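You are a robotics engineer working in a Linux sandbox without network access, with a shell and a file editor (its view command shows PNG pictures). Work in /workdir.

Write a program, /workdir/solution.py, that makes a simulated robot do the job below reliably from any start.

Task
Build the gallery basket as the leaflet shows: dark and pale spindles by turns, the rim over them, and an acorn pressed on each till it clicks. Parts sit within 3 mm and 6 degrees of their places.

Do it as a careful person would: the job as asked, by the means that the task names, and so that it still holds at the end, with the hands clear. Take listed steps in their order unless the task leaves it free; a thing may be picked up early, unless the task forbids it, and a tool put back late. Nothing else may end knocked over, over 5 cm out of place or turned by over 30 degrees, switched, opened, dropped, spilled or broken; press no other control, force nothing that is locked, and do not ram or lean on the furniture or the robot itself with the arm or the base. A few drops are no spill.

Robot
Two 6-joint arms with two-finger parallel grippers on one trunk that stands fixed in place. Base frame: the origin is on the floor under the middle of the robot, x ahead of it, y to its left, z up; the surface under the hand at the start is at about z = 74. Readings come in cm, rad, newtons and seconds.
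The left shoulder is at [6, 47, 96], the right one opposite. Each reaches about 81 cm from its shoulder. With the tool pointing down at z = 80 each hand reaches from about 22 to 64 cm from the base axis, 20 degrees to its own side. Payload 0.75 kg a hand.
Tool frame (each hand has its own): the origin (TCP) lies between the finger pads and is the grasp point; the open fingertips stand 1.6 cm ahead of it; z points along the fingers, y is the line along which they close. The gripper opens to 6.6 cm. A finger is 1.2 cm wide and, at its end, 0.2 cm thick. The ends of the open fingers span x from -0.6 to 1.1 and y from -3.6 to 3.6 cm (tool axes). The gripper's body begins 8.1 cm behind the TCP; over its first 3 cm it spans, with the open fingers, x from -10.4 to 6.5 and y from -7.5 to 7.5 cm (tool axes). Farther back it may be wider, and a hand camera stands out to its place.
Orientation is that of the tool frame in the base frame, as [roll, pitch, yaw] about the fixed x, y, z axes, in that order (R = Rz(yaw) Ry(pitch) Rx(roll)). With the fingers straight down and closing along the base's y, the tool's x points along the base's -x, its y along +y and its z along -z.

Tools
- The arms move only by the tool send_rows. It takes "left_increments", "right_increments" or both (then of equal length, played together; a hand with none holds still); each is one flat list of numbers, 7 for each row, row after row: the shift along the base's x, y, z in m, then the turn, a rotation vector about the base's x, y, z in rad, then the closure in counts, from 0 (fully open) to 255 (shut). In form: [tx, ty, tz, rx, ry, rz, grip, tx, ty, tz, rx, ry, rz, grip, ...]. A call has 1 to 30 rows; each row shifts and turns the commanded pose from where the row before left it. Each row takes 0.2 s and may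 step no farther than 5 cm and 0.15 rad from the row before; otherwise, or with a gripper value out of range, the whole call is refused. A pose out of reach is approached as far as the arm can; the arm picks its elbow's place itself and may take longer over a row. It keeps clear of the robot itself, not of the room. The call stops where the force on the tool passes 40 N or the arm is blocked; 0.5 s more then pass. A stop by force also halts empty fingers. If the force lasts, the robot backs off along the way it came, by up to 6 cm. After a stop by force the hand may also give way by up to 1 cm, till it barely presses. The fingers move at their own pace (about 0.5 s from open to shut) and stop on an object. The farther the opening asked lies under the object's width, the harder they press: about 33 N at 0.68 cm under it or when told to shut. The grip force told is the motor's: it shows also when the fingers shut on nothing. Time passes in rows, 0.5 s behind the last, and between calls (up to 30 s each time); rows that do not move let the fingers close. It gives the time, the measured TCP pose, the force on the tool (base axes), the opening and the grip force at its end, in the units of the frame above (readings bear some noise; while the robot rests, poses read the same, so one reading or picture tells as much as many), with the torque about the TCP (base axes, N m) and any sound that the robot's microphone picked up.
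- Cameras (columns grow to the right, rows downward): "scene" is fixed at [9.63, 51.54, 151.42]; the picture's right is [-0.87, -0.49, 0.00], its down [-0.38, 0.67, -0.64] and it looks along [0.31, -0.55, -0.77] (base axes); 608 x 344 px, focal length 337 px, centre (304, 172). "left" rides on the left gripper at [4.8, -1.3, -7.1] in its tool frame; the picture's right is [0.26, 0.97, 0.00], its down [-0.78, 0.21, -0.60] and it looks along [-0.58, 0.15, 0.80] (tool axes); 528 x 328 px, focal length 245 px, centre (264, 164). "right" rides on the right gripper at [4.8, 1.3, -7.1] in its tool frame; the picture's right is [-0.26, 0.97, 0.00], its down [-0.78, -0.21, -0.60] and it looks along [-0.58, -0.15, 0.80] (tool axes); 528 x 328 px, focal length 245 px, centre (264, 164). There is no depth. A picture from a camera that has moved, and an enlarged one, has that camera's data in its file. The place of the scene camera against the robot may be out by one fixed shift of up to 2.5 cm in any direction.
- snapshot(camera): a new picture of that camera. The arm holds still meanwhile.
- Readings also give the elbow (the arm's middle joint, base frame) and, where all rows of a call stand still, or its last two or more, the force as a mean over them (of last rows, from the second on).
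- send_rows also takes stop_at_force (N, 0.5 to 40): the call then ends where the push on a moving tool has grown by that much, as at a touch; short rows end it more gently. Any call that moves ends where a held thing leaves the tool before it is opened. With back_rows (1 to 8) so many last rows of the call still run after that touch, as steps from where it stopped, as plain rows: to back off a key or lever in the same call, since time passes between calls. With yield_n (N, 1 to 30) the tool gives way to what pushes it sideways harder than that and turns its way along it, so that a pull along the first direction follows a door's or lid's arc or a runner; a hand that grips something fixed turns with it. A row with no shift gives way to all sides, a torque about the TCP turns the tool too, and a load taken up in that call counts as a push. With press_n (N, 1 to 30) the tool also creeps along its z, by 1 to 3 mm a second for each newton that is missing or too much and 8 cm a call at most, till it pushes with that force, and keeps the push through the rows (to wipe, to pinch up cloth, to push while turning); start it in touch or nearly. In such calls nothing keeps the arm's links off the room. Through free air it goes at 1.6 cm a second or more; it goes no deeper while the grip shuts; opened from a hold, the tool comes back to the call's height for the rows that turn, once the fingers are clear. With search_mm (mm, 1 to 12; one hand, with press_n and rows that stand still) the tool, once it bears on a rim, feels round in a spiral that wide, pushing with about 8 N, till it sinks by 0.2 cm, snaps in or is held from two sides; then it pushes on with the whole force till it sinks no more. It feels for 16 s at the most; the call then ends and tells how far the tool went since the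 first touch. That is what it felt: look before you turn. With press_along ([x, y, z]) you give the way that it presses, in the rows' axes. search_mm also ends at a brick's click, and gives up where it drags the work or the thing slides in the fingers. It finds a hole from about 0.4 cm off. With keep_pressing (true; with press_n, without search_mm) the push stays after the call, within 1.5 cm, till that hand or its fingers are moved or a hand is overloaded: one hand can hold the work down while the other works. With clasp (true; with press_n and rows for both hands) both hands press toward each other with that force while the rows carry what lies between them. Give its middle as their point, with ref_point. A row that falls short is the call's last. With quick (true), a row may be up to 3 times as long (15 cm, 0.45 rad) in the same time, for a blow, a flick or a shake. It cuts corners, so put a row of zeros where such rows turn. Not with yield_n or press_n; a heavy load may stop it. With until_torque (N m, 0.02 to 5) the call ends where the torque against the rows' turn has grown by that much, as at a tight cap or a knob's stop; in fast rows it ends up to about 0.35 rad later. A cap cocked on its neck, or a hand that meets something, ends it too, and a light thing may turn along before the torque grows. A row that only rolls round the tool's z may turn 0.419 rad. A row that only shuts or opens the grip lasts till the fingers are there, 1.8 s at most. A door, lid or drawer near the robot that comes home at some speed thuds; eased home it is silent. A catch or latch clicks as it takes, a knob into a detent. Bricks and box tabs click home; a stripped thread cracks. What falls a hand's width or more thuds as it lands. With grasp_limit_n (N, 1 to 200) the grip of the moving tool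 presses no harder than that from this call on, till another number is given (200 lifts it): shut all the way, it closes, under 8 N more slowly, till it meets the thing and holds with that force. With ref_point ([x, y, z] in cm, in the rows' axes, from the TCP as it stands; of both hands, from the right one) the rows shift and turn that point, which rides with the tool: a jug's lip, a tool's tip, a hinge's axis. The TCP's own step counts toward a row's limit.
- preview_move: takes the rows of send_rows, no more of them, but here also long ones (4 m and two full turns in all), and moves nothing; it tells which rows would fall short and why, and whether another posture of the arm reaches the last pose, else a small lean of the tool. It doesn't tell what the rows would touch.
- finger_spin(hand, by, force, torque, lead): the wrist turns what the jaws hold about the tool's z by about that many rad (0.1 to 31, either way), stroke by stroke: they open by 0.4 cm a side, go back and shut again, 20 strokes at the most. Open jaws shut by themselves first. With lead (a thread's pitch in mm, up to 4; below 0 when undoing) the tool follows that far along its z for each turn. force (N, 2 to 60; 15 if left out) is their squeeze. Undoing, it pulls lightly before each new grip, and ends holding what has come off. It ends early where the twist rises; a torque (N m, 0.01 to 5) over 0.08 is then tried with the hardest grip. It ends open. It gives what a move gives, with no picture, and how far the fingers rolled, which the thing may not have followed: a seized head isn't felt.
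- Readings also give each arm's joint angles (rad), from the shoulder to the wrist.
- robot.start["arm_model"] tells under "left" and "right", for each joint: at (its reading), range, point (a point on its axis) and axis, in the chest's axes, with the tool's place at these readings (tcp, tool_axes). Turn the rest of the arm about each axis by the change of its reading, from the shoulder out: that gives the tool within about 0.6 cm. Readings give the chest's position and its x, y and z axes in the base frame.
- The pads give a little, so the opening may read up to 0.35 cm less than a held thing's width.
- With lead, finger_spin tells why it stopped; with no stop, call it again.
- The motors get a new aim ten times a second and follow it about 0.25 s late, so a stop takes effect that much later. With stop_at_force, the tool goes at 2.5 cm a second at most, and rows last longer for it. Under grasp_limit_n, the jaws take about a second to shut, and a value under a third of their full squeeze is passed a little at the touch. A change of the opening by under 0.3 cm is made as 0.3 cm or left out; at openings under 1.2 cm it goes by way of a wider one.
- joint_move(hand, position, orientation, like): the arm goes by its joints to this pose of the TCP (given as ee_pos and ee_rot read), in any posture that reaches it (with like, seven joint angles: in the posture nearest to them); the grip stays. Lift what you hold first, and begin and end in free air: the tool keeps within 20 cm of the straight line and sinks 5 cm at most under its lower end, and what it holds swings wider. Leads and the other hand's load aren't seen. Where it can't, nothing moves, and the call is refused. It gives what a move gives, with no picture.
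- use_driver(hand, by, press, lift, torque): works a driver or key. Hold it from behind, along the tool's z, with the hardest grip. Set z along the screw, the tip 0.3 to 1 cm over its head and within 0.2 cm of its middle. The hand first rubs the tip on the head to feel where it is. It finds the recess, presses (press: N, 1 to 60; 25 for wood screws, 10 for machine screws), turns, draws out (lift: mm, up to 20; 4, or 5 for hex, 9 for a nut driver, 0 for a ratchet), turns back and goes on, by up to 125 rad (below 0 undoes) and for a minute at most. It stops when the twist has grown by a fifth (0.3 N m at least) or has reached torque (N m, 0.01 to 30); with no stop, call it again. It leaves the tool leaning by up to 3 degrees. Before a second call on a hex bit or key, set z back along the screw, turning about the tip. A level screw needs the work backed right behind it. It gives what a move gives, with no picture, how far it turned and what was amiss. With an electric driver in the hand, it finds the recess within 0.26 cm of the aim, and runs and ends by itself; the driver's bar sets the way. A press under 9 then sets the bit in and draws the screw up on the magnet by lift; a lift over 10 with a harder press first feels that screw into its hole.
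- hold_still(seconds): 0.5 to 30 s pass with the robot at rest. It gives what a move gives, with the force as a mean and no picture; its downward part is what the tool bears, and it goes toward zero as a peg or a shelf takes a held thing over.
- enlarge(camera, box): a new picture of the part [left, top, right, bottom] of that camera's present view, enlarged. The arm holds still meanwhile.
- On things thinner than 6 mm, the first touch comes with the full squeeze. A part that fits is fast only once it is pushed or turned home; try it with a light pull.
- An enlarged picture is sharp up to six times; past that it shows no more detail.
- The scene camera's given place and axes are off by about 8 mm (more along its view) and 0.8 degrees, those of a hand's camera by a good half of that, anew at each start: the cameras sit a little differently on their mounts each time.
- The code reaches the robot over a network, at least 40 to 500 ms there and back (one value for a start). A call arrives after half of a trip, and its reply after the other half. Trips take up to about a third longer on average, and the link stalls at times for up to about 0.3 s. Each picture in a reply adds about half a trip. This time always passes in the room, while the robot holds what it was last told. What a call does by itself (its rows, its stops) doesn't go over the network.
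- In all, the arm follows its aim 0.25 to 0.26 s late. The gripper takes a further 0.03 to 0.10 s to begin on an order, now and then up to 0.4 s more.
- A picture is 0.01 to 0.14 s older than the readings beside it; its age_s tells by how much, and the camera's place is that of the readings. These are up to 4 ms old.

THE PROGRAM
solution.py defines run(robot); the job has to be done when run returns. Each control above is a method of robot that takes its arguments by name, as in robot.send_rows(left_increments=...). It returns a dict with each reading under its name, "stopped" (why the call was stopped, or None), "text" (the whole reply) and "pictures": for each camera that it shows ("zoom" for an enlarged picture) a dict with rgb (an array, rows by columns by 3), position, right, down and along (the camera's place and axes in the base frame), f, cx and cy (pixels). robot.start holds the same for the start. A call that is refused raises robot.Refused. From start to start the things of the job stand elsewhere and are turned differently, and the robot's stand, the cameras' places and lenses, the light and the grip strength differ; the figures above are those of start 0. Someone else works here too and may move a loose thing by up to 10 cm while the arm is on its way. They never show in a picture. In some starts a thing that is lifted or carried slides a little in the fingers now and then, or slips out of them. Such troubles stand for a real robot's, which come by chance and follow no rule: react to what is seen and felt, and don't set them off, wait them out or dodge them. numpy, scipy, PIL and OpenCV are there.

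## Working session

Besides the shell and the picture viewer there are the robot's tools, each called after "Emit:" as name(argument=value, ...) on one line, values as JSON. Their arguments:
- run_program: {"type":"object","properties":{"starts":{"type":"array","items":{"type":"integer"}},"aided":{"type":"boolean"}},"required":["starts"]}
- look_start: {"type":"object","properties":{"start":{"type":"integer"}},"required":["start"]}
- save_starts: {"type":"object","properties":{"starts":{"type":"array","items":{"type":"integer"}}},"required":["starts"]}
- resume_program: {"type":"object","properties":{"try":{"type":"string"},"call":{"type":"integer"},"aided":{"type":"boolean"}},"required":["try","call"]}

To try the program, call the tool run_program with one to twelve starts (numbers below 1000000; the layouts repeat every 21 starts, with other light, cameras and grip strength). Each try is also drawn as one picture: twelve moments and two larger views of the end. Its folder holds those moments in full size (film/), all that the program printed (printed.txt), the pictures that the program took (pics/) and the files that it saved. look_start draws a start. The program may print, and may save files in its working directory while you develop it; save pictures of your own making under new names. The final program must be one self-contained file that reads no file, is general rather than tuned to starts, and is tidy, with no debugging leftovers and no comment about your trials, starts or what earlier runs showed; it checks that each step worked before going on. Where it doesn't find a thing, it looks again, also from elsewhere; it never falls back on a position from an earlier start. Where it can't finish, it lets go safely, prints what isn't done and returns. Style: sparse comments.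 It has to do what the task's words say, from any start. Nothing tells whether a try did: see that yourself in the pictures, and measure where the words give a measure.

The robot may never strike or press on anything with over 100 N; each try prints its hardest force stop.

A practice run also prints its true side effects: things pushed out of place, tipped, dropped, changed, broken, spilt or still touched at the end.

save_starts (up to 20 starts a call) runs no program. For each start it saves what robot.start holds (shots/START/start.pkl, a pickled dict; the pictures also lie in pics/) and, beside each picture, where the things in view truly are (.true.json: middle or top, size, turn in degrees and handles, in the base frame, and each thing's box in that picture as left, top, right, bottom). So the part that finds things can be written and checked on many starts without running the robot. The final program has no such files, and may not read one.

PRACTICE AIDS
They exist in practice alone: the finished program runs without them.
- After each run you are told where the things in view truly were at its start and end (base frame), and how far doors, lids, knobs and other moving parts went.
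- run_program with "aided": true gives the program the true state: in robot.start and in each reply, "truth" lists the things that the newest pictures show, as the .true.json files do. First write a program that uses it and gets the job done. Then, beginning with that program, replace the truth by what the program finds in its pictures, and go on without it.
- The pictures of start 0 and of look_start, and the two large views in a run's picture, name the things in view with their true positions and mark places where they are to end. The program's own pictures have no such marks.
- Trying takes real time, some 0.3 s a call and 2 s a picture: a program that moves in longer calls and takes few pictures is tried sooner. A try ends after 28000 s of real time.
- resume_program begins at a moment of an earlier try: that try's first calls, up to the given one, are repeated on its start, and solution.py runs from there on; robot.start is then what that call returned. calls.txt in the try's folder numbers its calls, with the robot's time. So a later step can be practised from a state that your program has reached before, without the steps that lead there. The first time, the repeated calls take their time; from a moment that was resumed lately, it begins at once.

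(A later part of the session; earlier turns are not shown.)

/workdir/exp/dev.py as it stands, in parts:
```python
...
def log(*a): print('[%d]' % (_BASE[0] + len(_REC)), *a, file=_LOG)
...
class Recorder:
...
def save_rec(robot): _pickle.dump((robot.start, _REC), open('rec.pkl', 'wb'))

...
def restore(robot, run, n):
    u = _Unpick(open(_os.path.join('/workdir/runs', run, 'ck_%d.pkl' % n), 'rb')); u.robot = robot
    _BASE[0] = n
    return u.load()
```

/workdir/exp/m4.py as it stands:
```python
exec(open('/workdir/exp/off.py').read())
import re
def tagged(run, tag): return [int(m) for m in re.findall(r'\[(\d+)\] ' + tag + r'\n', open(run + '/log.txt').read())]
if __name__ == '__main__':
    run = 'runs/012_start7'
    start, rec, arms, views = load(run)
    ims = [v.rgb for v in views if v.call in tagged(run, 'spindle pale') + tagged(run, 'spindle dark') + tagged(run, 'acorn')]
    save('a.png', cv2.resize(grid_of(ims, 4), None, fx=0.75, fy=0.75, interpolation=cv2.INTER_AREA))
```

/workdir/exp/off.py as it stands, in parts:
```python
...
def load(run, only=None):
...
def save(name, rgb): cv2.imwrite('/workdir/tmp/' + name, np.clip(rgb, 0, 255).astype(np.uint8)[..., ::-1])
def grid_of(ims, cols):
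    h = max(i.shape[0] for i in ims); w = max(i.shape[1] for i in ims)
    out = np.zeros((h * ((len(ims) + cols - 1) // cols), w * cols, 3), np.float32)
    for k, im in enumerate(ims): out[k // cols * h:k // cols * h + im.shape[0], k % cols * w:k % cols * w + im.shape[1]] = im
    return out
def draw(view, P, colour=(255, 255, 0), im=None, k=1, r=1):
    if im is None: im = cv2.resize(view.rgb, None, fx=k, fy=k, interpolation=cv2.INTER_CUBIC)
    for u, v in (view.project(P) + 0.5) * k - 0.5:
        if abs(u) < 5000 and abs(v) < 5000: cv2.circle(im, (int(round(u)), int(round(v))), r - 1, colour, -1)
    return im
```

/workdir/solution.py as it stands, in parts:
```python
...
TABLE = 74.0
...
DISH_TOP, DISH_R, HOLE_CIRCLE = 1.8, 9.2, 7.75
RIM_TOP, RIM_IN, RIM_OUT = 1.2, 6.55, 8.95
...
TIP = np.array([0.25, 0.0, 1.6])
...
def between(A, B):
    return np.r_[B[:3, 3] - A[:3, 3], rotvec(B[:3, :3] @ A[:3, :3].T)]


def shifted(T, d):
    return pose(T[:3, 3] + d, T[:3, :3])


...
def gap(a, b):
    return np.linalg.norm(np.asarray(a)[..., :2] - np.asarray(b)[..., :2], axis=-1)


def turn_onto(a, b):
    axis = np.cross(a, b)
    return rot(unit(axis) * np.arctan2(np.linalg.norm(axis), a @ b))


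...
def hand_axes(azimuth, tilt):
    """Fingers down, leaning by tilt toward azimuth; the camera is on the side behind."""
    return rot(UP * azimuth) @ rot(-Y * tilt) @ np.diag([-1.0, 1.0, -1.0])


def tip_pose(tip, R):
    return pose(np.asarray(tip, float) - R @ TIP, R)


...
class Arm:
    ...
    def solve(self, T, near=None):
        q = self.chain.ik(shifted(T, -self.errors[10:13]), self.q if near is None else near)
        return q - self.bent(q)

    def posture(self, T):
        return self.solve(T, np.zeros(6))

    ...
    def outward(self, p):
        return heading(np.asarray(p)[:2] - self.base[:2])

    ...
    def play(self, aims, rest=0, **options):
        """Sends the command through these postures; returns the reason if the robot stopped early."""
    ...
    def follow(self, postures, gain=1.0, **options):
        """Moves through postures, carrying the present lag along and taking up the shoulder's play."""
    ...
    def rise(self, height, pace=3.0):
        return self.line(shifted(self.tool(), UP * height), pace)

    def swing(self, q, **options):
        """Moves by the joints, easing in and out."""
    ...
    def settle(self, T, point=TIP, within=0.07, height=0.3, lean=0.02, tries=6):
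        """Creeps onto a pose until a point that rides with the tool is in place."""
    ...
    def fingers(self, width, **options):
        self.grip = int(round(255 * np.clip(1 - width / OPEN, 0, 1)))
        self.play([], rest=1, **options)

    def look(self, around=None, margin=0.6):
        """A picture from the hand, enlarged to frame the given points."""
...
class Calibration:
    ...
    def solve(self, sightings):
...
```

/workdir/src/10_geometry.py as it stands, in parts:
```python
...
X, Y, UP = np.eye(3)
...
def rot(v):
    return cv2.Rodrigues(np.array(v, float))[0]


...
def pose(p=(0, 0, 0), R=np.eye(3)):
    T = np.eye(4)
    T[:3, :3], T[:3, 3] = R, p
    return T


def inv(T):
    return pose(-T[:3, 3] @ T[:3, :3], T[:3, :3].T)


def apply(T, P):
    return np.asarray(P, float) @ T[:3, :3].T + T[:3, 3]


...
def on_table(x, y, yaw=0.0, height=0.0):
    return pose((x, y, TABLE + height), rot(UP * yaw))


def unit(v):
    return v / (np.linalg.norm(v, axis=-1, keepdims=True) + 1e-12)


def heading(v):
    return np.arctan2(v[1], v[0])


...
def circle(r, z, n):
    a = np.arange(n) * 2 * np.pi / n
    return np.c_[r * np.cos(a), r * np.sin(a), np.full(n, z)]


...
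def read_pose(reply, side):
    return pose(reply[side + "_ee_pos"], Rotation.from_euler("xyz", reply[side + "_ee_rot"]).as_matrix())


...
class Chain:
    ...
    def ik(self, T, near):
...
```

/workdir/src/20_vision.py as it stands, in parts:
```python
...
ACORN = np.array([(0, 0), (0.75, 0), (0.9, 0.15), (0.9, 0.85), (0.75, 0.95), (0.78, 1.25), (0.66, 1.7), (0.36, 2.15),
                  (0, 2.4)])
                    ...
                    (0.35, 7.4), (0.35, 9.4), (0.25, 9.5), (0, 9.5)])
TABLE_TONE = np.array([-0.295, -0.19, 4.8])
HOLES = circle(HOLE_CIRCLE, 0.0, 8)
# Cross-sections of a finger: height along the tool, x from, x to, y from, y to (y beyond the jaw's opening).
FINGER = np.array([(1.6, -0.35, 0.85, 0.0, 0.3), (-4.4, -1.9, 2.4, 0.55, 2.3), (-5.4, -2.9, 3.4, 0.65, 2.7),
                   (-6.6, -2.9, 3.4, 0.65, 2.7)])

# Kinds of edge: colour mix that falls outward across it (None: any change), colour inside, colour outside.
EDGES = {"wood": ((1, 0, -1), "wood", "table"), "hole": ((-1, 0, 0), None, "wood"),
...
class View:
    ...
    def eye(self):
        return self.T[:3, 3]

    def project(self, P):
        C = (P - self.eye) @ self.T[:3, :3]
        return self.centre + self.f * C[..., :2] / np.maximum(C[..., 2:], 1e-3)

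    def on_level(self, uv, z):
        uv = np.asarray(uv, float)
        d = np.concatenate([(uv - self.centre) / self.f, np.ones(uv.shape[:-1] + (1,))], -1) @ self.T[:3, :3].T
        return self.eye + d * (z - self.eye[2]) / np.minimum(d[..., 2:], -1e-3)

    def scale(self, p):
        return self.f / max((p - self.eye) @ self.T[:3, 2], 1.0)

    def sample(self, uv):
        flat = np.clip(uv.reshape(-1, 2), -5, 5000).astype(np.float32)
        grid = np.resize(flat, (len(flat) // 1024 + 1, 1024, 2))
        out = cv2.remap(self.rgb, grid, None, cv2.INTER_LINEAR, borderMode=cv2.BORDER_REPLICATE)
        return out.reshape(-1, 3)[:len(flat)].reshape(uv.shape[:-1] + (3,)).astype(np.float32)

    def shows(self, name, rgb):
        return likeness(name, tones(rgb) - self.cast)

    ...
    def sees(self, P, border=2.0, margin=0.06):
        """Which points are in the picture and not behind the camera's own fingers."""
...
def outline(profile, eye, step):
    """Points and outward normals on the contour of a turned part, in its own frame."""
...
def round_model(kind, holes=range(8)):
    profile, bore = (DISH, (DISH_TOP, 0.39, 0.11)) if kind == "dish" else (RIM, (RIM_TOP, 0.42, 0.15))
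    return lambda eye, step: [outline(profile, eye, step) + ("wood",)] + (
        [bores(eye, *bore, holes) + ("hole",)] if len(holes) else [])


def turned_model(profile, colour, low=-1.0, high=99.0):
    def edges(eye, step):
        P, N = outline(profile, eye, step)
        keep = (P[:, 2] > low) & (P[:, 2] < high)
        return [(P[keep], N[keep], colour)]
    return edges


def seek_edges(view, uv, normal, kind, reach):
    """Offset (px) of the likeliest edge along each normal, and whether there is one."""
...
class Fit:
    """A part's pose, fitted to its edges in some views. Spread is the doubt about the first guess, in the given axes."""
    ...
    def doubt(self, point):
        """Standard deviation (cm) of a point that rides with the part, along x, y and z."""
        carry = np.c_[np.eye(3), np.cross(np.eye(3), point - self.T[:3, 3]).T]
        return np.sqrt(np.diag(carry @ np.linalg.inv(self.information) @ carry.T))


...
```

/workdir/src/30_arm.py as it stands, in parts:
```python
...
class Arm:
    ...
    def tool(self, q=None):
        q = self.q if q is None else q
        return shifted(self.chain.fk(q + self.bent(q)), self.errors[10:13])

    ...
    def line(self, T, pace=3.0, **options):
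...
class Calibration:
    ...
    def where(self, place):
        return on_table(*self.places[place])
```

View /workdir/tmp/a.png

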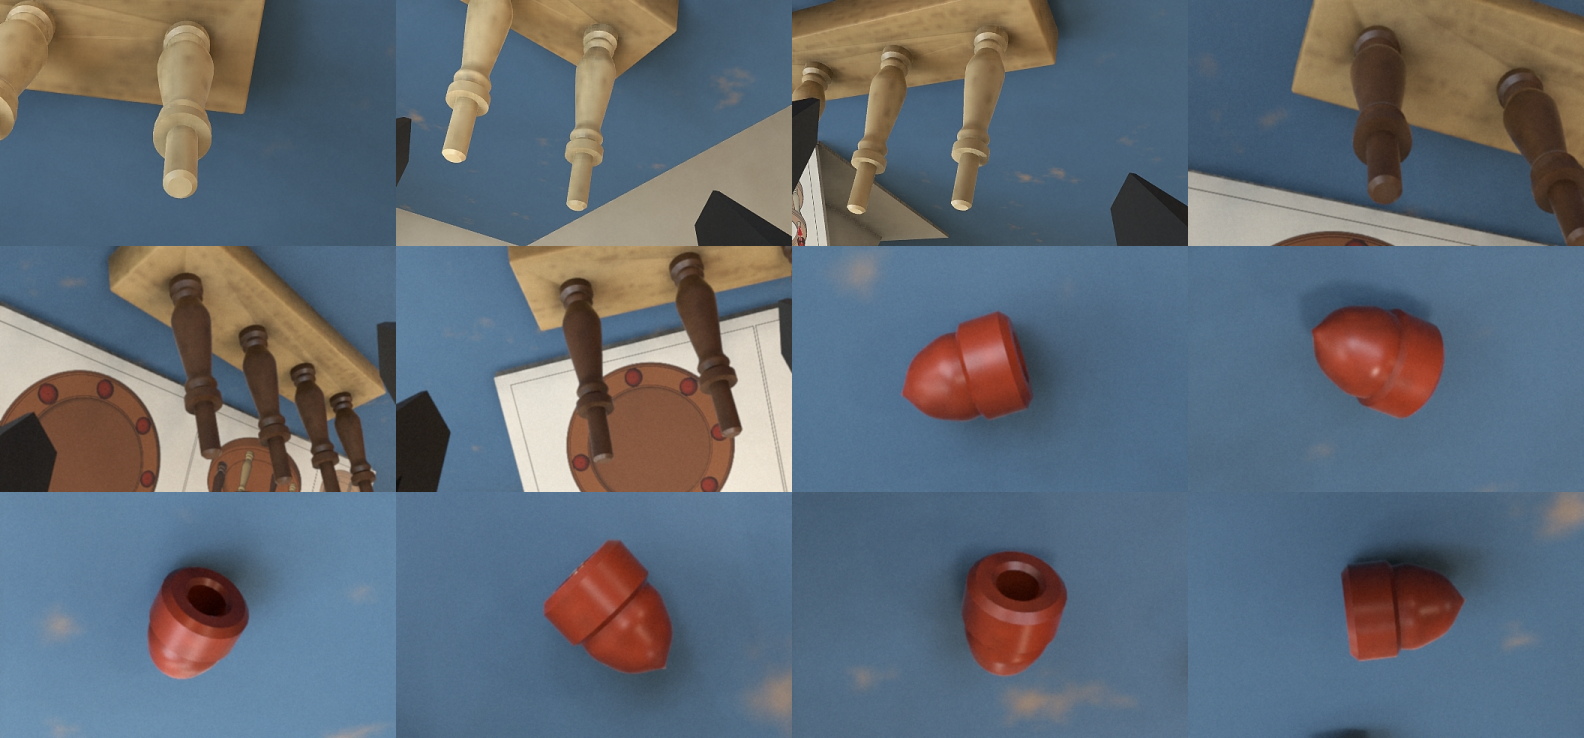

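```bash
cd /workdir && cat > exp/m5.py <<'EOF'
__name__ = 'x'
exec(open('/workdir/exp/m4.py').read())
SP = np.array([(0, 0), (0.25, 0), (0.35, 0.1), (0.35, 1.1), (0.7, 1.1), (0.7, 1.5), (0.5, 1.7), (0.65, 1.9),
                    (0.5, 2.1), (0.8, 3.0), (0.75, 4.0), (0.45, 6.3), (0.6, 6.6), (0.5, 6.9), (0.7, 7.0), (0.7, 7.4),
                    (0.35, 7.4), (0.35, 9.4), (0.25, 9.5), (0, 9.5)])
if os.path.exists('/workdir/tmp/sp.txt'): SP = np.array(eval(open('/workdir/tmp/sp.txt').read()))
ims = []
for run, kind, p in (('runs/012_start7', 'pale', (54.5, 38.5)), ('runs/012_start7', 'dark', (56.5, -15.5)), ('runs/012_start2', 'pale', (58.5, 25.5)), ('runs/012_start2', 'dark', (57.5, -33.5))):
    start, rec, arms, views = load(run)
    vs = [v for v in views if v.call in tagged(run, 'spindle ' + kind)]
    f = Fit(vs, turned_model(SP, kind, low=2.5), on_table(*p, height=0.9), [0.5, 0.5, 0.05, 0.005, 0.005, 1e-3], 0.5)
    print(f.T[:3, 3], f.share)
    for v in vs[1:]:
        g = Fit([v], turned_model(SP, kind, low=2.5), f.T, [0.1, 0.1, 0.01, 0.01, 0.01, 1e-3], 0.2)
        print('  ', g.T[:3, 3], g.share, 'elev', np.degrees(np.arcsin(unit(v.eye - g.T[:3, 3] - UP * 5)[2])))
        side = unit(np.cross(g.T[:3, 3] - v.eye, g.T[:3, 2]))
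        r, z = np.meshgrid(np.arange(-1.1, 1.1, 1 / 90), np.arange(10.2, 0, -1 / 90))
        im = v.sample(v.project(g.T[:3, 3] + r[..., None] * side + z[..., None] * g.T[:3, 2]))
        im = 255 * (im / 255) ** (0.6 if kind == 'dark' else 1)
        P, N = outline(SP, apply(inv(g.T), v.eye), 0.08); P = apply(g.T, P)
        n = np.cross(side, g.T[:3, 2]); Q = v.eye + (P - v.eye) * ((g.T[:3, 3] - v.eye) @ n / ((P - v.eye) @ n))[:, None] - g.T[:3, 3]
        for a, b in zip(Q @ side, Q @ g.T[:3, 2]): cv2.circle(im, (int((a + 1.1) * 90), int((10.2 - b) * 90)), 1, (0, 255, 0), -1)
        for k in range(11): cv2.putText(im, '-%d' % k, (0, int((10.2 - k) * 90) + 4), 0, 0.4, (255, 255, 0))
        ims.append(im)
save('a.png', grid_of(ims, 8))
EOF
python3 exp/m5.py
```

```text
[54.17 38.04 74.82] 0.3687150837988827
   [54.17 37.93 74.82] 0.4632768361581921 elev 35.66395888990678
   [54.09 38.05 74.81] 0.4857142857142857 elev 34.45094843848008
[ 56.35 -15.7   74.78] 0.4878048780487805
   [ 56.31 -15.79  74.78] 0.615819209039548 elev 37.34193294843799
   [ 56.3  -15.69  74.79] 0.7017543859649122 elev 33.608223620509854
[58.59 25.44 74.81] 0.3479923518164436
   [58.58 25.42 74.81] 0.47368421052631576 elev 35.378389139017884
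   [58.61 25.51 74.81] 0.38011695906432746 elev 33.80111029744066
[ 57.45 -33.55  74.91] 0.4709193245778612
   [ 57.44 -33.57  74.91] 0.5722543352601156 elev 35.536127849845
   [ 57.42 -33.53  74.91] 0.5614035087719298 elev 33.406088382237904
```

View /workdir/tmp/a.png

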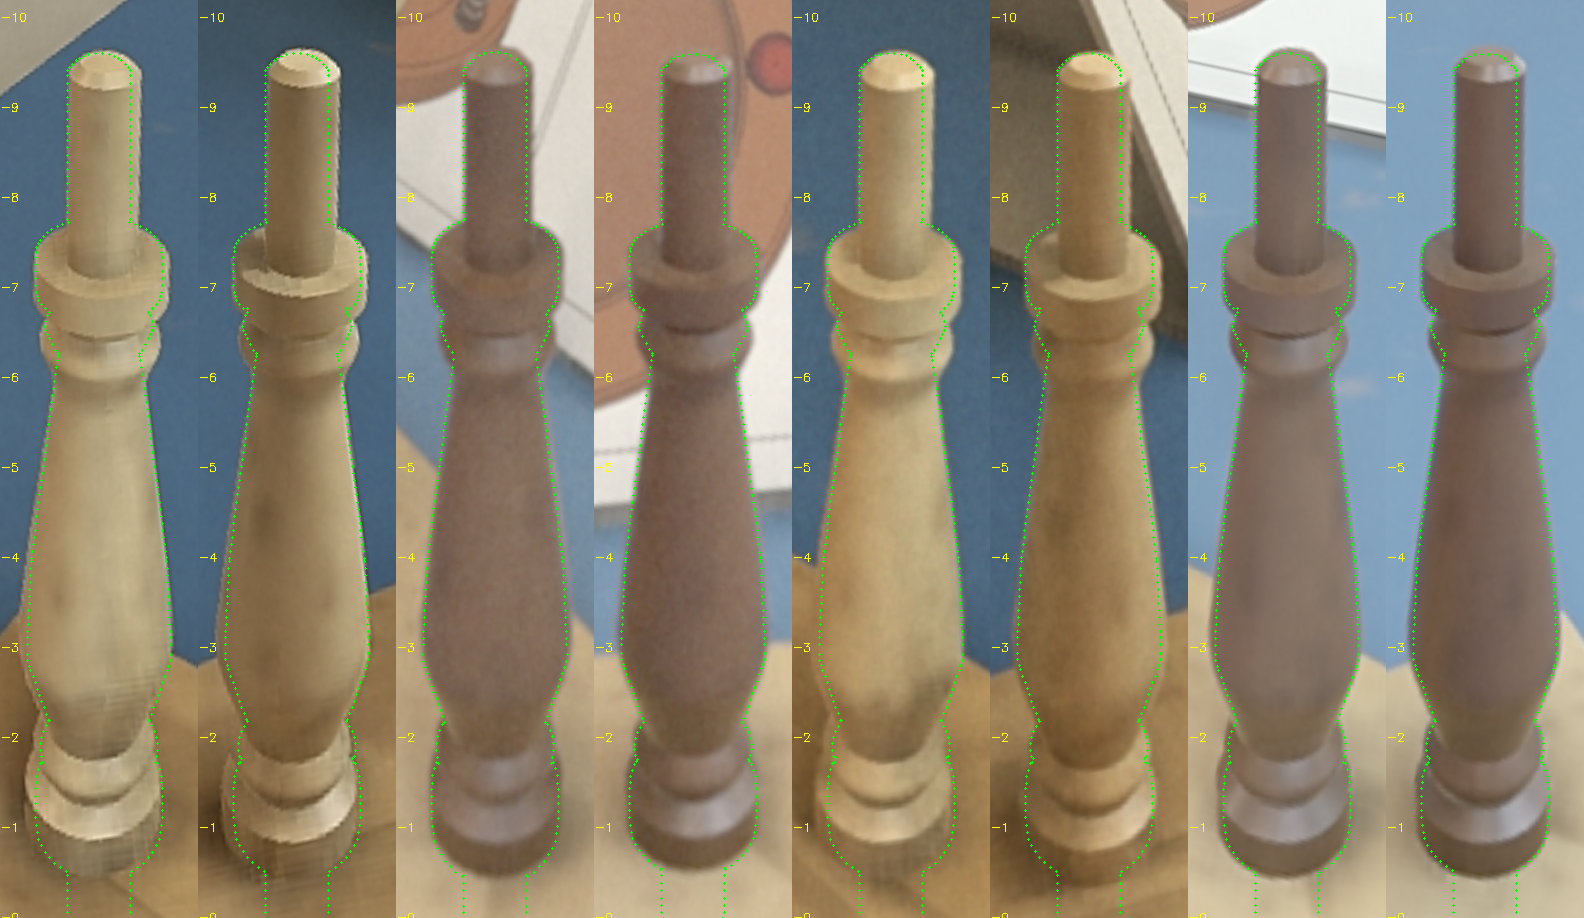

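```bash
cd /workdir && cat > exp/m6.py <<'EOF'
__name__ = 'x'
exec(open('/workdir/exp/m4.py').read())
def refine(prof, sets, spread, low, rounds=6, fixed=()):
    prof0 = prof.copy()
    for it in range(rounds):
        A, b = [], []
        for s in sets:
            v, kind = s[0], s[1]
            f = Fit([v], turned_model(prof, kind, low=low), s[2], spread, 0.15, axes=s[3]); s[4] = f
            sc = v.scale(f.T[:3, 3])
            P, N = outline(prof, apply(inv(f.T), v.eye), 0.04); k = P[:, 2] > low; P, N = P[k], N[k]
            W = apply(f.T, P); flat = (N @ f.T[:3, :3].T @ v.T[:3, :3])[:, :2]
            off, ok = seek_edges(v, v.project(W), unit(flat), kind, 4)
            gain = v.f / ((W - v.eye) @ v.T[:3, 2]) / np.linalg.norm(flat, axis=1)
            rz = np.c_[np.hypot(P[:, 0], P[:, 1]), P[:, 2]]; n = np.c_[(N[:, :2] * unit(P[:, :2])).sum(1), N[:, 2]]
            d = np.diff(prof, axis=0); u = np.clip(((rz[:, None] - prof[:-1]) * d).sum(2) / (d ** 2).sum(1), 0, 1)
            i = np.linalg.norm(prof[:-1] + u[..., None] * d - rz[:, None], axis=2).argmin(1); u = u[np.arange(len(i)), i]
            J = np.zeros((len(i), len(prof), 2)); J[np.arange(len(i)), i] = n * (1 - u)[:, None]; J[np.arange(len(i)), i + 1] = n * u[:, None]
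            w = ok / (1 + (off / 2) ** 2)
            A.append(J.reshape(len(i), -1) * w[:, None] / 0.02); b.append(off / gain * w / 0.02)
        pr = np.full(prof.shape, 1 / 0.03); pr[[0, -1]] = 1e4
        for i in fixed: pr[i] = 1e4
        A.append(np.diag(pr.ravel())); b.append((pr * (prof0 - prof)).ravel())
        prof = prof + np.linalg.lstsq(np.vstack(A), np.concatenate(b), rcond=None)[0].reshape(-1, 2)
        print(np.round([s[4].share for s in sets], 2))
    print([tuple(np.round(p, 2).tolist()) for p in prof])
    return prof
data = {r: load(r) for r in ('runs/012_start7', 'runs/012_start2')}
SP = np.array([(0, 0), (0.25, 0), (0.385, 0.13), (0.385, 1.1), (0.75, 1.1), (0.75, 1.5), (0.52, 1.72), (0.66, 1.95), (0.52, 2.2), (0.76, 2.7), (0.83, 3.2), (0.78, 4.1), (0.62, 5.2), (0.48, 6.2), (0.66, 6.45), (0.52, 6.7), (0.75, 6.9), (0.75, 7.4), (0.385, 7.4), (0.385, 9.37), (0.25, 9.5), (0, 9.5)])
sets = []
for run, kind, p in (('runs/012_start7', 'pale', (54.17, 38.0)), ('runs/012_start7', 'dark', (56.33, -15.7)), ('runs/012_start2', 'pale', (58.6, 25.45)), ('runs/012_start2', 'dark', (57.44, -33.55))):
    for v in data[run][3]:
        if v.call in tagged(run, 'spindle ' + kind): sets.append([v, kind, on_table(*p, height=0.9), np.eye(3), None])
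SP = refine(SP, sets, [0.1, 0.1, 0.03, 0.01, 0.01, 1e-3], 1.15)
open('tmp/sp.txt', 'w').write(str(SP.tolist()))
print([np.round(s[4].T[2, 3], 2) for s in sets])
AC = np.array([(0, 0), (0.75, 0), (0.9, 0.15), (0.9, 0.9), (0.78, 0.95), (0.8, 1.25), (0.73, 1.6), (0.55, 1.95), (0.2, 2.25), (0, 2.4)])
sets = []; ims = []
for run in data:
    calls = tagged(run, 'acorn'); vs = [v for v in data[run][3] if v.call in calls]
    for k, p in enumerate(re.findall(r'acorn at \[(.*?)\]', open(run + '/log.txt').read())):
        p = np.array(p.split(), float); group = vs[3 * k:3 * k + 3]
        v = group[0]; uv = np.argwhere(v.shows('acorn', v.rgb) > 0.5)[:, ::-1].mean(0); c = v.on_level(uv, 74.9)
        def lying(yaw): R = rot(UP * yaw) @ rot(Y * np.pi / 2); return pose(c - R[:, 2] * 1.0, R)
        f = max((Fit(group, turned_model(AC, 'acorn'), lying(y), [0.3, 0.3, 0.05, 0.1, 0.1, 0.3], 0.3) for y in np.arange(12) * np.pi / 6), key=lambda f: f.share)
        print(apply(f.T, [0, 0, 1.2]), 'yaw', np.degrees(heading(f.T[:3, 2])), 'pitch', np.degrees(np.arcsin(f.T[2, 2])), f.share)
        sets += [[v, 'acorn', f.T, np.eye(3), None] for v in group]
AC = refine(AC, sets, [0.05, 0.05, 0.03, 0.03, 0.03, 0.03], -1)
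for s in sets:
    P, N = outline(AC, apply(inv(s[4].T), s[0].eye), 0.08)
    P = np.vstack([P, circle(0.4, 0.1, 20), circle(0.5, 0, 20)])
    im = draw(s[0], apply(s[4].T, P), (0, 255, 0), k=1.6, r=2); c = (s[0].project(apply(s[4].T, [0, 0, 1.1])) * 1.6).astype(int)
    ims.append(im[max(c[1] - 170, 0):c[1] + 170, max(c[0] - 170, 0):c[0] + 170])
save('a.png', grid_of(ims, 4))
EOF
python3 exp/m6.py
```

```text
[0.75 0.78 0.76 0.5  0.62 0.54 0.58 0.72 0.66 0.69 0.82 0.84]
[0.88 0.85 0.8  0.74 0.71 0.75 0.77 0.74 0.69 0.8  0.89 0.86]
[0.89 0.92 0.88 0.76 0.75 0.81 0.78 0.84 0.77 0.81 0.94 0.9 ]
[0.88 0.92 0.87 0.78 0.82 0.8  0.77 0.82 0.77 0.81 0.99 0.91]
[0.87 0.93 0.89 0.79 0.81 0.81 0.77 0.82 0.79 0.81 0.99 0.91]
[0.87 0.93 0.9  0.77 0.82 0.79 0.77 0.83 0.78 0.82 0.99 0.9 ]
[(0.0, 0.0), (0.25, 0.0), (0.38, 0.13), (0.38, 1.1), (0.73, 1.1), (0.74, 1.53), (0.52, 1.72), (0.66, 1.95), (0.55, 2.25), (0.78, 2.8), (0.85, 3.13), (0.75, 4.1), (0.6, 5.2), (0.49, 6.02), (0.67, 6.41), (0.57, 6.72), (0.74, 6.92), (0.74, 7.32), (0.39, 7.4), (0.4, 9.38), (0.27, 9.51), (0.0, 9.5)]
[np.float64(74.93), np.float64(74.92), np.float64(74.9), np.float64(74.86), np.float64(74.84), np.float64(74.85), np.float64(74.94), np.float64(74.92), np.float64(74.9), np.float64(74.93), np.float64(74.92), np.float64(74.9)]
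[ 41.29 -29.01  74.94] yaw -56.98418565473628 pitch 0.7069483124215543 0.41996830427892234
[34.3  -7.06 74.99] yaw 82.88240718730879 pitch -0.6794450216519163 0.3858267716535433
[ 42.62 -20.41  74.95] yaw 122.33987161891385 pitch 0.6036447669556674 0.47291361639824303
[ 48.58 -29.47  74.97] yaw -83.4227157823466 pitch -0.8873810836707307 0.4203102961918195
[0.4  0.51 0.51 0.44 0.58 0.65 0.58 0.41 0.52 0.53 0.44 0.49]
[0.51 0.57 0.5  0.57 0.61 0.68 0.63 0.49 0.56 0.57 0.45 0.57]
[0.54 0.64 0.67 0.62 0.65 0.7  0.65 0.63 0.58 0.59 0.52 0.65]
[0.62 0.72 0.75 0.6  0.74 0.73 0.66 0.73 0.64 0.63 0.62 0.75]
[0.65 0.77 0.79 0.66 0.76 0.72 0.71 0.79 0.66 0.68 0.69 0.78]
[0.69 0.78 0.79 0.74 0.77 0.8  0.78 0.8  0.66 0.75 0.71 0.77]
[(-0.0, -0.0), (0.79, 0.01), (0.91, 0.14), (0.93, 0.89), (0.81, 0.98), (0.84, 1.29), (0.73, 1.65), (0.56, 1.98), (0.21, 2.25), (-0.0, 2.4)]
```

View /workdir/tmp/a.png

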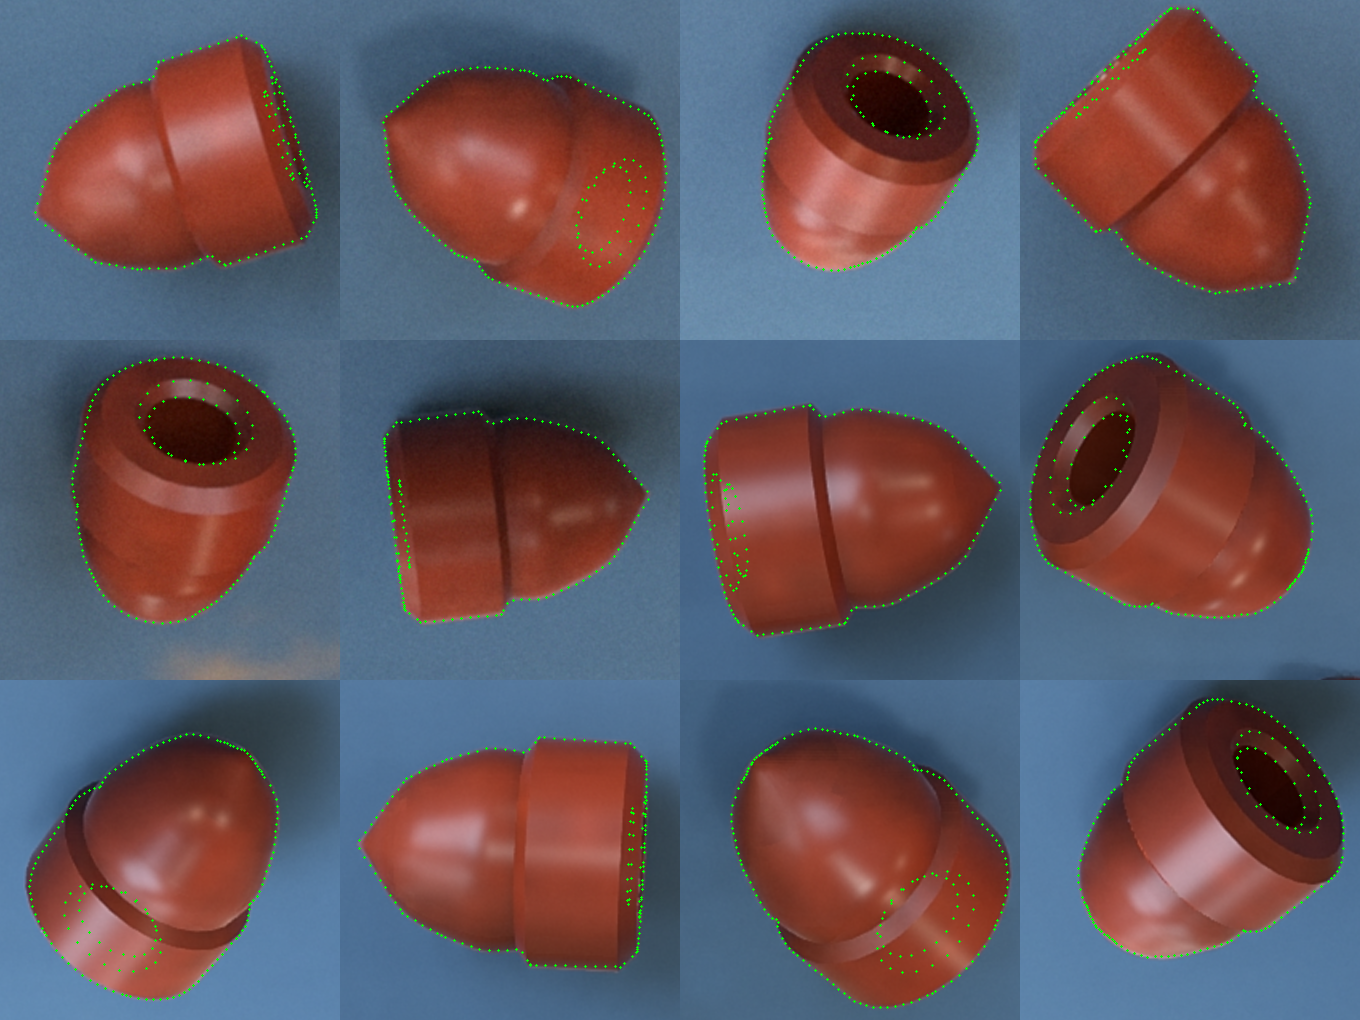

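```bash
cd /workdir && sed -i 's/^AC = np.array(.*/AC = np.array([(0, 0), (0.78, 0), (0.94, 0.16), (0.94, 0.9), (0.82, 0.98), (0.85, 1.28), (0.75, 1.65), (0.55, 1.98), (0.22, 2.25), (0, 2.42)])/; s/^SP = np.array(.*/SP = np.array(eval(open("tmp\/sp.txt").read()))/' exp/m6.py && python3 exp/m6.py | grep -v '^\[0\.[0-9 .]*\]$' ; cat > exp/m7.py <<'EOF'
__name__ = 'x'
exec(open('/workdir/exp/m4.py').read())
run = 'runs/012_start2'
start, rec, arms, views = load(run)
L = arms['left']; ims = []
for v in views:
    if v.call in tagged(run, 'fingers'):
        r = [r for n, k, r in rec[:v.call] if 'left_ee_pos' in r][-1]
        T = L.tool(L.chain.ik(read_pose(r, 'left'), L.q))
        e = apply(inv(T), v.eye); print(v.call, e)
        full = [w for w in views if w.call == v.call - 1][0]
        if abs(e[1]) > abs(e[0]): ax, lab = X, 'x'
        else: ax, lab = Y, 'y'
        s, z = np.meshgrid(np.arange(-12, 12, 1 / 20), np.arange(-22, 3, 1 / 20))
        P = apply(T, s[..., None] * ax + z[..., None] * UP)
        im = np.where(v.sees(P, margin=-5)[..., None], v.sample(v.project(P)), full.sample(full.project(P)))
        im = 255 * (im / 255) ** 0.6
        for k in range(-12, 13, 2): cv2.line(im, (int((k + 12) * 20), 0), (int((k + 12) * 20), 8), (255, 255, 0)); cv2.putText(im, str(k), (int((k + 12) * 20), 20), 0, 0.35, (255, 255, 0))
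        for k in range(-22, 3, 2): cv2.putText(im, '-%d' % k, (0, int((k + 22) * 20) + 4), 0, 0.35, (255, 255, 0))
        for a in range(-12, 13, 2):
            for b in range(-22, 3, 2): cv2.circle(im, ((a + 12) * 20, (b + 22) * 20), 1, (0, 255, 0), -1)
        cv2.putText(im, lab + ' eye %s' % np.round(e), (200, 495), 0, 0.5, (255, 0, 0))
        ims.append(im)
save('a.png', grid_of(ims, 3))
EOF
python3 exp/m7.py
```

```text
[(0.0, 0.0), (0.25, 0.0), (0.38, 0.13), (0.38, 1.1), (0.73, 1.1), (0.74, 1.52), (0.52, 1.72), (0.66, 1.92), (0.57, 2.27), (0.8, 2.85), (0.85, 3.12), (0.75, 4.11), (0.6, 5.21), (0.49, 6.0), (0.67, 6.41), (0.58, 6.72), (0.74, 6.91), (0.74, 7.31), (0.39, 7.4), (0.4, 9.38), (0.28, 9.5), (0.0, 9.5)]
[np.float64(74.93), np.float64(74.92), np.float64(74.9), np.float64(74.86), np.float64(74.83), np.float64(74.85), np.float64(74.94), np.float64(74.92), np.float64(74.9), np.float64(74.92), np.float64(74.92), np.float64(74.9)]
[ 41.31 -28.98  74.88] yaw -58.36437899030691 pitch 1.462091373032269 0.4666666666666667
[34.31 -7.07 74.94] yaw 82.91782734481455 pitch -0.20828441324402236 0.5508607198748043
[ 42.6  -20.42  74.91] yaw 121.61135727451315 pitch 0.406975430463386 0.7078014184397163
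[ 48.61 -29.45  74.96] yaw -84.02444587856279 pitch 0.14390208253389633 0.5874125874125874
[(-0.0, 0.0), (0.8, 0.01), (0.94, 0.16), (0.94, 0.91), (0.82, 1.0), (0.84, 1.31), (0.7, 1.72), (0.55, 2.0), (0.2, 2.26), (-0.0, 2.42)]
94 [-29.57 -36.46  -1.02]
97 [  5.04 -46.69  -1.23]
100 [ 37.61 -28.62  -1.32]
103 [47.01  5.36 -0.93]
107 [-41.09  23.18   1.68]
```

View /workdir/tmp/a.png

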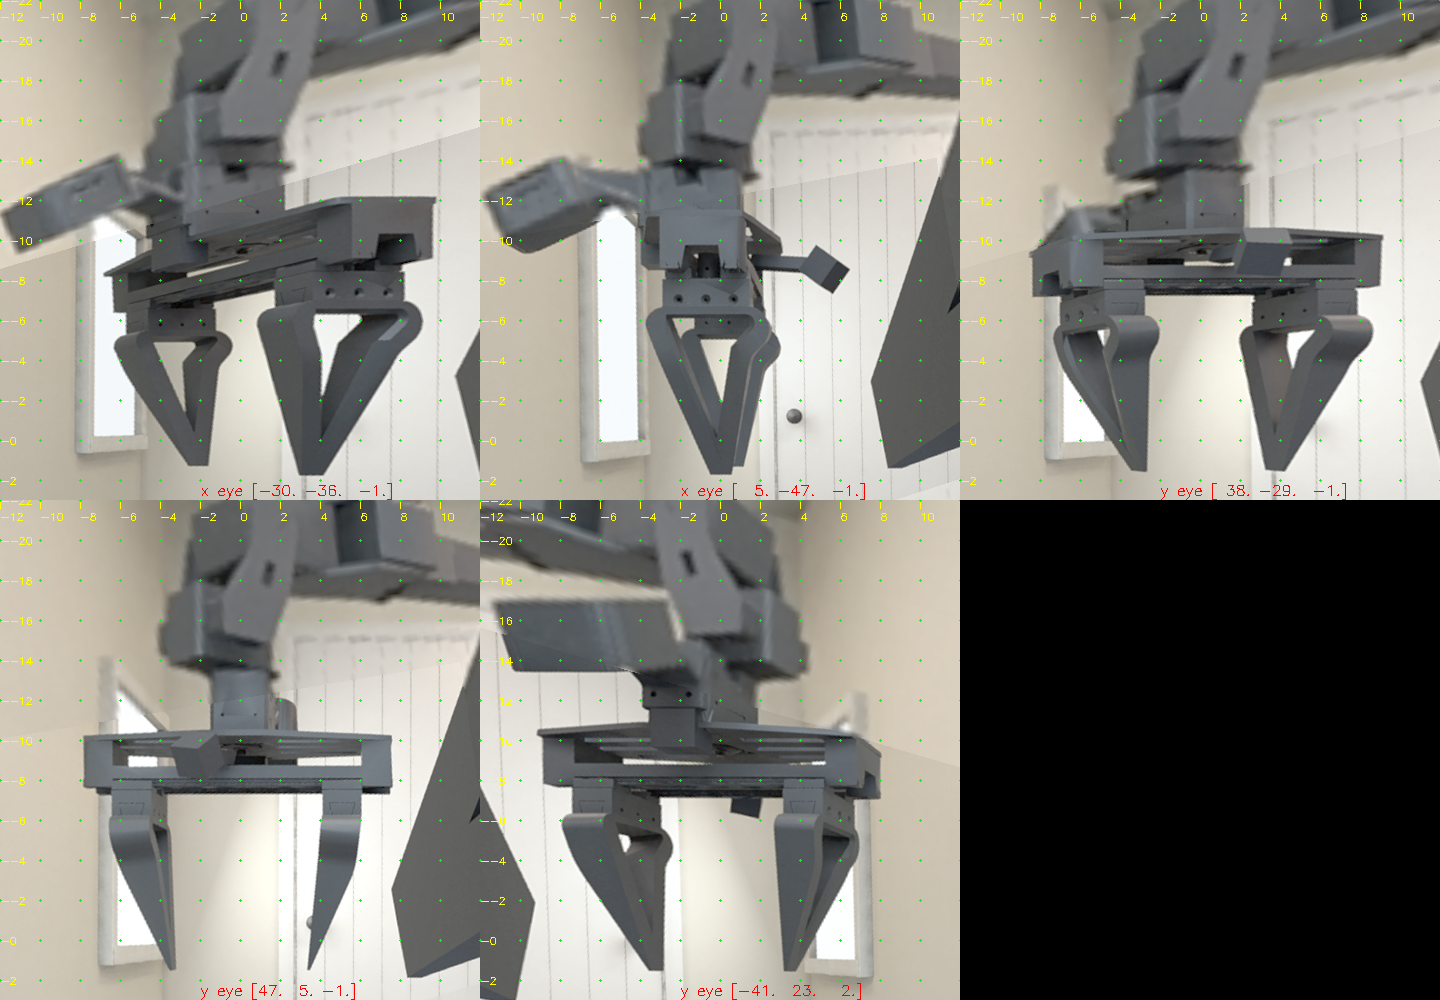

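```bash
cd /workdir && python3 - <<'EOF'
s = open('src/20_vision.py').read()
a = s.index('ACORN = '); b = s.index('TABLE_TONE =')
s = s[:a] + '''ACORN = np.array([(0, 0), (0.8, 0), (0.94, 0.16), (0.94, 0.91), (0.82, 1.0), (0.84, 1.31), (0.7, 1.72), (0.55, 2.0),
                  (0.2, 2.26), (0, 2.42)])
SPINDLE = np.array([(0, 0), (0.27, 0), (0.39, 0.12), (0.39, 1.1), (0.74, 1.1), (0.74, 1.52), (0.52, 1.72), (0.66, 1.92),
                    (0.57, 2.27), (0.8, 2.85), (0.85, 3.12), (0.75, 4.11), (0.6, 5.21), (0.49, 6.0), (0.67, 6.41),
                    (0.58, 6.72), (0.74, 6.91), (0.74, 7.33), (0.39, 7.4), (0.39, 9.38), (0.27, 9.5), (0, 9.5)])
''' + s[b:]
a = s.index('FINGER = '); b = s.index('# Kinds of edge')
s = s[:a] + '''FINGER = np.array([(1.6, -0.3, 0.85, 0.0, 0.3), (-4.6, -2.6, 2.4, 0.55, 2.5), (-6.6, -2.8, 2.6, 0.65, 2.7)])

''' + s[b:]
open('src/20_vision.py', 'w').write(s)
EOF
cat > src/35_room.py <<'EOF'


def hand_points(opening):
    """Points on the hand's hull in the tool frame."""
    points = []
    for z in np.arange(1.6, -6.7, -0.8):
        x0, x1, y0, y1 = (np.interp(-z, -FINGER[:, 0], FINGER[:, k]) for k in (1, 2, 3, 4))
        points += [(x, side * (opening / 2 + y), z) for x in np.linspace(x0, x1, 3) for y in (y0, y1) for side in (1, -1)]
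    points += [(x, y, z) for x in (-2.5, 0, 2.5) for y in np.linspace(-7.6, 7.6, 11) for z in (-8, -11)]
    points += [(x, y, z) for x, z in ((4.2, -8), (5.6, -7.1), (6.6, -8.5)) for y in (-3, -1, 1, 3)]
    points += [(x, y, z) for x, z in ((-4.5, -11), (-6.5, -10.8), (-8.7, -9.5), (-10.8, -11.8)) for y in (-4, -2, 0, 2, 4)]
    return np.vstack([points] + [circle(4.0, z, 10) for z in (-14, -18, -22)])


def clearance(points, posts):
    """The least distance from the points to upright cylinders, given as x, y, radius and top."""
    low, high = points.min(0), points.max(0)
    near = posts[((posts[:, :2] + posts[:, 2:3] > low[:2] - 4) & (posts[:, :2] - posts[:, 2:3] < high[:2] + 4)).all(1)
                 & (posts[:, 3] > low[2] - 4)]
    if not len(near):
        return 4.0
    beside = np.hypot(points[:, :1] - near[:, 0], points[:, 1:2] - near[:, 1]) - near[:, 2]
    over = points[:, 2:] - near[:, 3]
    return min(4.0, np.where(np.minimum(beside, over) > 0, np.hypot(beside, over), np.maximum(beside, over)).min())


def posts_at(P, radius, height):
    P = np.atleast_2d(P)
    return np.c_[P[:, :2], np.full(len(P), radius), np.broadcast_to(TABLE + height, len(P))]


class Part:
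    """A spindle or an acorn; its frame has the origin at its foot and z along its axis."""

    def __init__(self, kind, T):
        self.kind, self.T = kind, T
        self.profile = ACORN if kind == "acorn" else SPINDLE
        self.length = self.profile[-1, 1]

    @property
    def upright(self):
        return self.T[2, 2] > 0.9

    @property
    def middle(self):
        return apply(self.T, UP * self.length * 0.45)

    def axis(self):
        return np.linspace(0, self.length, int(self.length) + 2)[:, None] * UP

    def model(self, low=-1.0, high=99.0):
        return turned_model(self.profile, self.kind, low, high)

    def posts(self):
        P = apply(self.T, self.axis())
        if self.kind != "acorn" and self.upright:
            return np.vstack([posts_at(P[5], 0.85, P[0, 2] + 7.4 - TABLE), posts_at(P[-1], 0.4, P[-1, 2] - TABLE)])
        return posts_at(P, 0.95, P[:, 2] - TABLE + 0.9 * (not self.upright))
EOF
cat > exp/job1.py <<'EOF'

    def posts(self, without=None):
        found = [self.fixtures] + [part.posts() for part in self.parts if part is not without]
        for kind, top in (("dish", DISH_TOP), ("rim", RIM_TOP)):
            found.append(posts_at(self.calibration.where(self.place[kind])[:3, 3], DISH_R, top))
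        return np.vstack(found)

    def room(self, arm, T, posts, opening=None):
        points = hand_points(arm.opening if opening is None else opening)
        if arm.load:
            points = np.vstack([points, apply(arm.hold, arm.load.axis())])
        return clearance(apply(T, points), posts)

    def travel(self, arm, T, **options):
        """Goes to a pose by the joints, as high over things as is needed."""
        posts, start, goal = np.vstack([self.posts(arm.load), posts_at(arm.base, 999, 0)]), arm.q, arm.posture(T)
        rooms = [self.room(arm, arm.tool(q), posts) for q in (start, goal)]
        shares = np.linspace(0, 1, 13)[1:-1]
        wanted = np.minimum(2.8, np.minimum(rooms[0] + 12 * shares, rooms[1] + 12 * (1 - shares)) - 0.3)
        for lift in np.arange(0, 0.5, 0.05):
            up = -lift * np.eye(6)[1]
            if all(self.room(arm, arm.tool(start + up + (goal - start) * u), posts) > least for u, least in zip(shares, wanted)):
                break
        log('travel lift %.2f' % lift)
        if lift:
            arm.swing(start + up)
            arm.swing(goal + up)
        arm.swing(goal, **options)
EOF
cat > exp/e8.py <<'EOF'

def watch(job, p, span=4):
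    job.right.look(np.array([p]), span); log('watch')

def trial(job, spindle, hole, tilt, height):
    arm = job.left
    D = job.calibration.where(job.place['dish']); H = apply(D, HOLES[hole] + UP * DISH_TOP)
    p = spindle.T[:3, 3]
    R = hand_axes(arm.outward(p) * 0.5, tilt)
    pad = TIP - UP * 0.9
    def at(R): return pose(apply(spindle.T, UP * height) - R @ pad, R)
    arm.fingers(4.0)
    job.travel(arm, shifted(at(R), UP * (9.5 - height + 3.5)), rest=1)
    for k in range(2):
        v = arm.look(apply(spindle.T, spindle.axis()), 1.5)
        f = Fit([v], spindle.model(low=1.2), spindle.T, [0.5, 0.5, 0.05, 0.01, 0.01, 1e-3], 0.6); log('pre', f.T[:3, 3] - spindle.T[:3, 3], f.share, f.count)
        spindle.T = on_table(*f.T[:2, 3], height=0.9)
        if k == 0: arm.settle(shifted(at(R), UP * (9.5 - height + 1.8)), height=0.5)
    arm.fingers(3.0)
    arm.line(shifted(at(R), UP * 0.5), 1.0)
    log('settle', arm.settle(at(R), height=0.2), between(at(R), arm.tool()))
    arm.fingers(0); arm.play([], rest=2); log('grip', arm.opening, arm.reply['left_grasp_force'], between(at(R), arm.tool()))
    arm.load, arm.hold = spindle, inv(arm.tool()) @ spindle.T
    arm.line(shifted(arm.tool(), UP * 4), 0.7, rest=1); log('lifted', between(at(R), arm.tool()), arm.opening)
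    R2 = hand_axes(arm.outward(H), tilt)
    def goal(up):
        axis = arm.hold[:3, 2]; Rg = turn_onto(R2 @ axis, UP) @ R2
        return pose(H + UP * up - Rg @ arm.hold[:3, 3], Rg)
    def measure():
        v = arm.look(apply(arm.tool() @ arm.hold, spindle.axis()), 1.5)
        G = arm.tool() @ arm.hold @ pose(UP * height)
        f = Fit([v], lambda eye, step: [(P - UP * height, N, k) for P, N, k in spindle.model(high=height - 1)(eye + UP * height, step)], G, [0.15, 0.1, 0.1, 0.04, 0.1, 0.02], 0.6, axes=arm.tool()[:3, :3])
        new = inv(arm.tool()) @ f.T @ pose(-UP * height)
        log('in hand', new[:3, 3], new[:3, 2], 'change', new[:3, 3] - arm.hold[:3, 3], 'share %.2f n %d' % (f.share, f.count), 'doubt', f.doubt(apply(f.T, -UP * height)))
        arm.hold = new
    measure()
    job.travel(arm, goal(3.0), rest=1)
    measure()
    watch(job, H + UP * 7, 6)
    v = arm.look()
    f = Fit([v], round_model('dish'), D, [0.3] * 3 + [0.01] * 3, 0.4); log('dish', between(D, f.T), f.share, f.count)
    foot = arm.hold[:3, 3]
    arm.line(goal(1.0), 0.7)
    log('settle', arm.settle(goal(0.4), foot), apply(arm.tool(), foot) - H)
    watch(job, H + UP * 1, 2)
    for depth in (-0.2, -0.8, -1.3):
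        arm.line(goal(depth), 0.3, rest=2); log('down', depth, apply(arm.tool(), foot) - H, arm.force)
    watch(job, H + UP * 1, 2)
    arm.follow([arm.solve(shifted(arm.tool(), -UP * 1.0))], rest=2); log('push', apply(arm.tool(), foot) - H, arm.force)
    watch(job, H + UP * 5, 6)
    arm.follow([arm.solve(shifted(arm.tool(), UP * 0.6))], rest=2); log('ease', apply(arm.tool(), foot) - H, arm.force)
    arm.fingers(3.0); arm.play([], rest=1); log('open', apply(arm.tool(), foot) - H)
    arm.load = None; spindle.T = pose(H - UP * 1.1)
    arm.rise(9.5 - height + 4, 1.0); arm.fingers(6.6)
    watch(job, H + UP * 5, 6)

def run(robot):
    robot = Recorder(robot)
    job = restore(robot, '012_start7', 63)
    try:
        for a in job.arms: a.load = None
        job.fixtures = posts_at([(54.5, y) for y in range(22, 40, 3)], 2.6, 2.0)
        job.parts = [Part('pale', on_table(x, y, height=0.9)) for x, y in ((54.2, 38.0), (54.1, 33), (54, 28), (53.8, 23))]
        job.right.swing(job.right.posture(tip_pose([36, -17, 88], hand_axes(1.3, 0.75))), rest=1)
        D = job.calibration.where(job.place['dish']); log(apply(D, HOLES))
        order = np.argsort(-gap(apply(D, HOLES), job.left.base))
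        for spindle, hole, tilt, height in zip(job.parts, order[[0, 3, 4, 7]], (0.0, 0.5, 0.0, 0.5), (8.5, 8.5, 7.1, 7.1)):
            log('=== trial', hole, tilt, height)
            trial(job, spindle, hole, tilt, height)
    finally:
        save_rec(robot)
        _pickle.dump([a.errors for a in job.arms], open('errors.pkl', 'wb'))
EOF
cat src/*.py exp/dev.py exp/job0.py exp/job1.py exp/e8.py > solution.py && python3 -c "import solution"
```

```text
(no output)
```

Emit:
resume_program(try="012_start7", call=63)

```text
start 7: the program ran to its end; ended at 432 s after 238 calls; force stops 2, the hardest at 46 N; side effects: none; picture: runs/013_start7/film.png
truly, at the start (base frame, cm): basket dish middle [41.8, 7.4, 74.9], turned -96.0 degrees; walnut spindle middle [56.8, -1.1, 79.6], turned 90.0 degrees; maple spindle middle [55.0, 37.7, 79.6], turned 87.0 degrees; walnut spindle middle [56.7, -6.1, 79.6], turned 90.0 degrees; maple spindle middle [54.8, 32.7, 79.6], turned 87.0 degrees; walnut spindle middle [56.7, -11.1, 79.6], turned 90.0 degrees; maple spindle middle [54.5, 27.7, 79.6], turned 87.0 degrees; walnut spindle middle [56.6, -16.1, 79.6], turned 90.0 degrees; maple spindle middle [54.2, 22.7, 79.6], turned 87.0 degrees; basket rim middle [30.0, 34.8, 74.6], turned 58.0 degrees; acorn finial middle [41.4, -29.2, 74.9], turned -58.0 degrees; acorn finial middle [46.9, -13.6, 74.9], turned -163.0 degrees; acorn finial middle [49.9, -23.0, 74.9], turned 37.0 degrees; acorn finial middle [34.6, -7.2, 74.9], turned 82.0 degrees; acorn finial middle [26.9, -12.8, 74.9], turned -172.0 degrees; acorn finial middle [29.1, -5.9, 74.9], turned 37.0 degrees
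truly, at the end (base frame, cm): basket dish middle [36.8, 22.0, 74.9], turned -133.0 degrees; walnut spindle middle [56.8, -1.1, 79.6], turned 90.0 degrees; maple spindle middle [48.1, -0.5, 74.8], turned 40.0 degrees; walnut spindle middle [56.7, -6.1, 79.6], turned 90.0 degrees; maple spindle middle [54.5, 32.7, 79.6], turned 91.0 degrees; walnut spindle middle [56.7, -11.1, 79.6], turned 90.0 degrees; maple spindle middle [54.3, 27.7, 79.6], turned 88.0 degrees; walnut spindle middle [56.6, -16.1, 79.6], turned 90.0 degrees; maple spindle middle [54.2, 22.7, 79.6], turned 88.0 degrees; basket rim middle [29.1, 38.5, 74.6], turned 53.0 degrees; acorn finial middle [46.9, -13.6, 74.9], turned -163.0 degrees; acorn finial middle [49.9, -23.0, 74.9], turned 37.0 degrees; acorn finial middle [34.6, -7.2, 74.9], turned 82.0 degrees; acorn finial middle [26.9, -12.8, 74.9], turned -172.0 degrees; acorn finial middle [29.1, -5.9, 74.9], turned 37.0 degrees; acorn finial middle [47.5, -8.5, 74.9], turned 132.0 degrees
```

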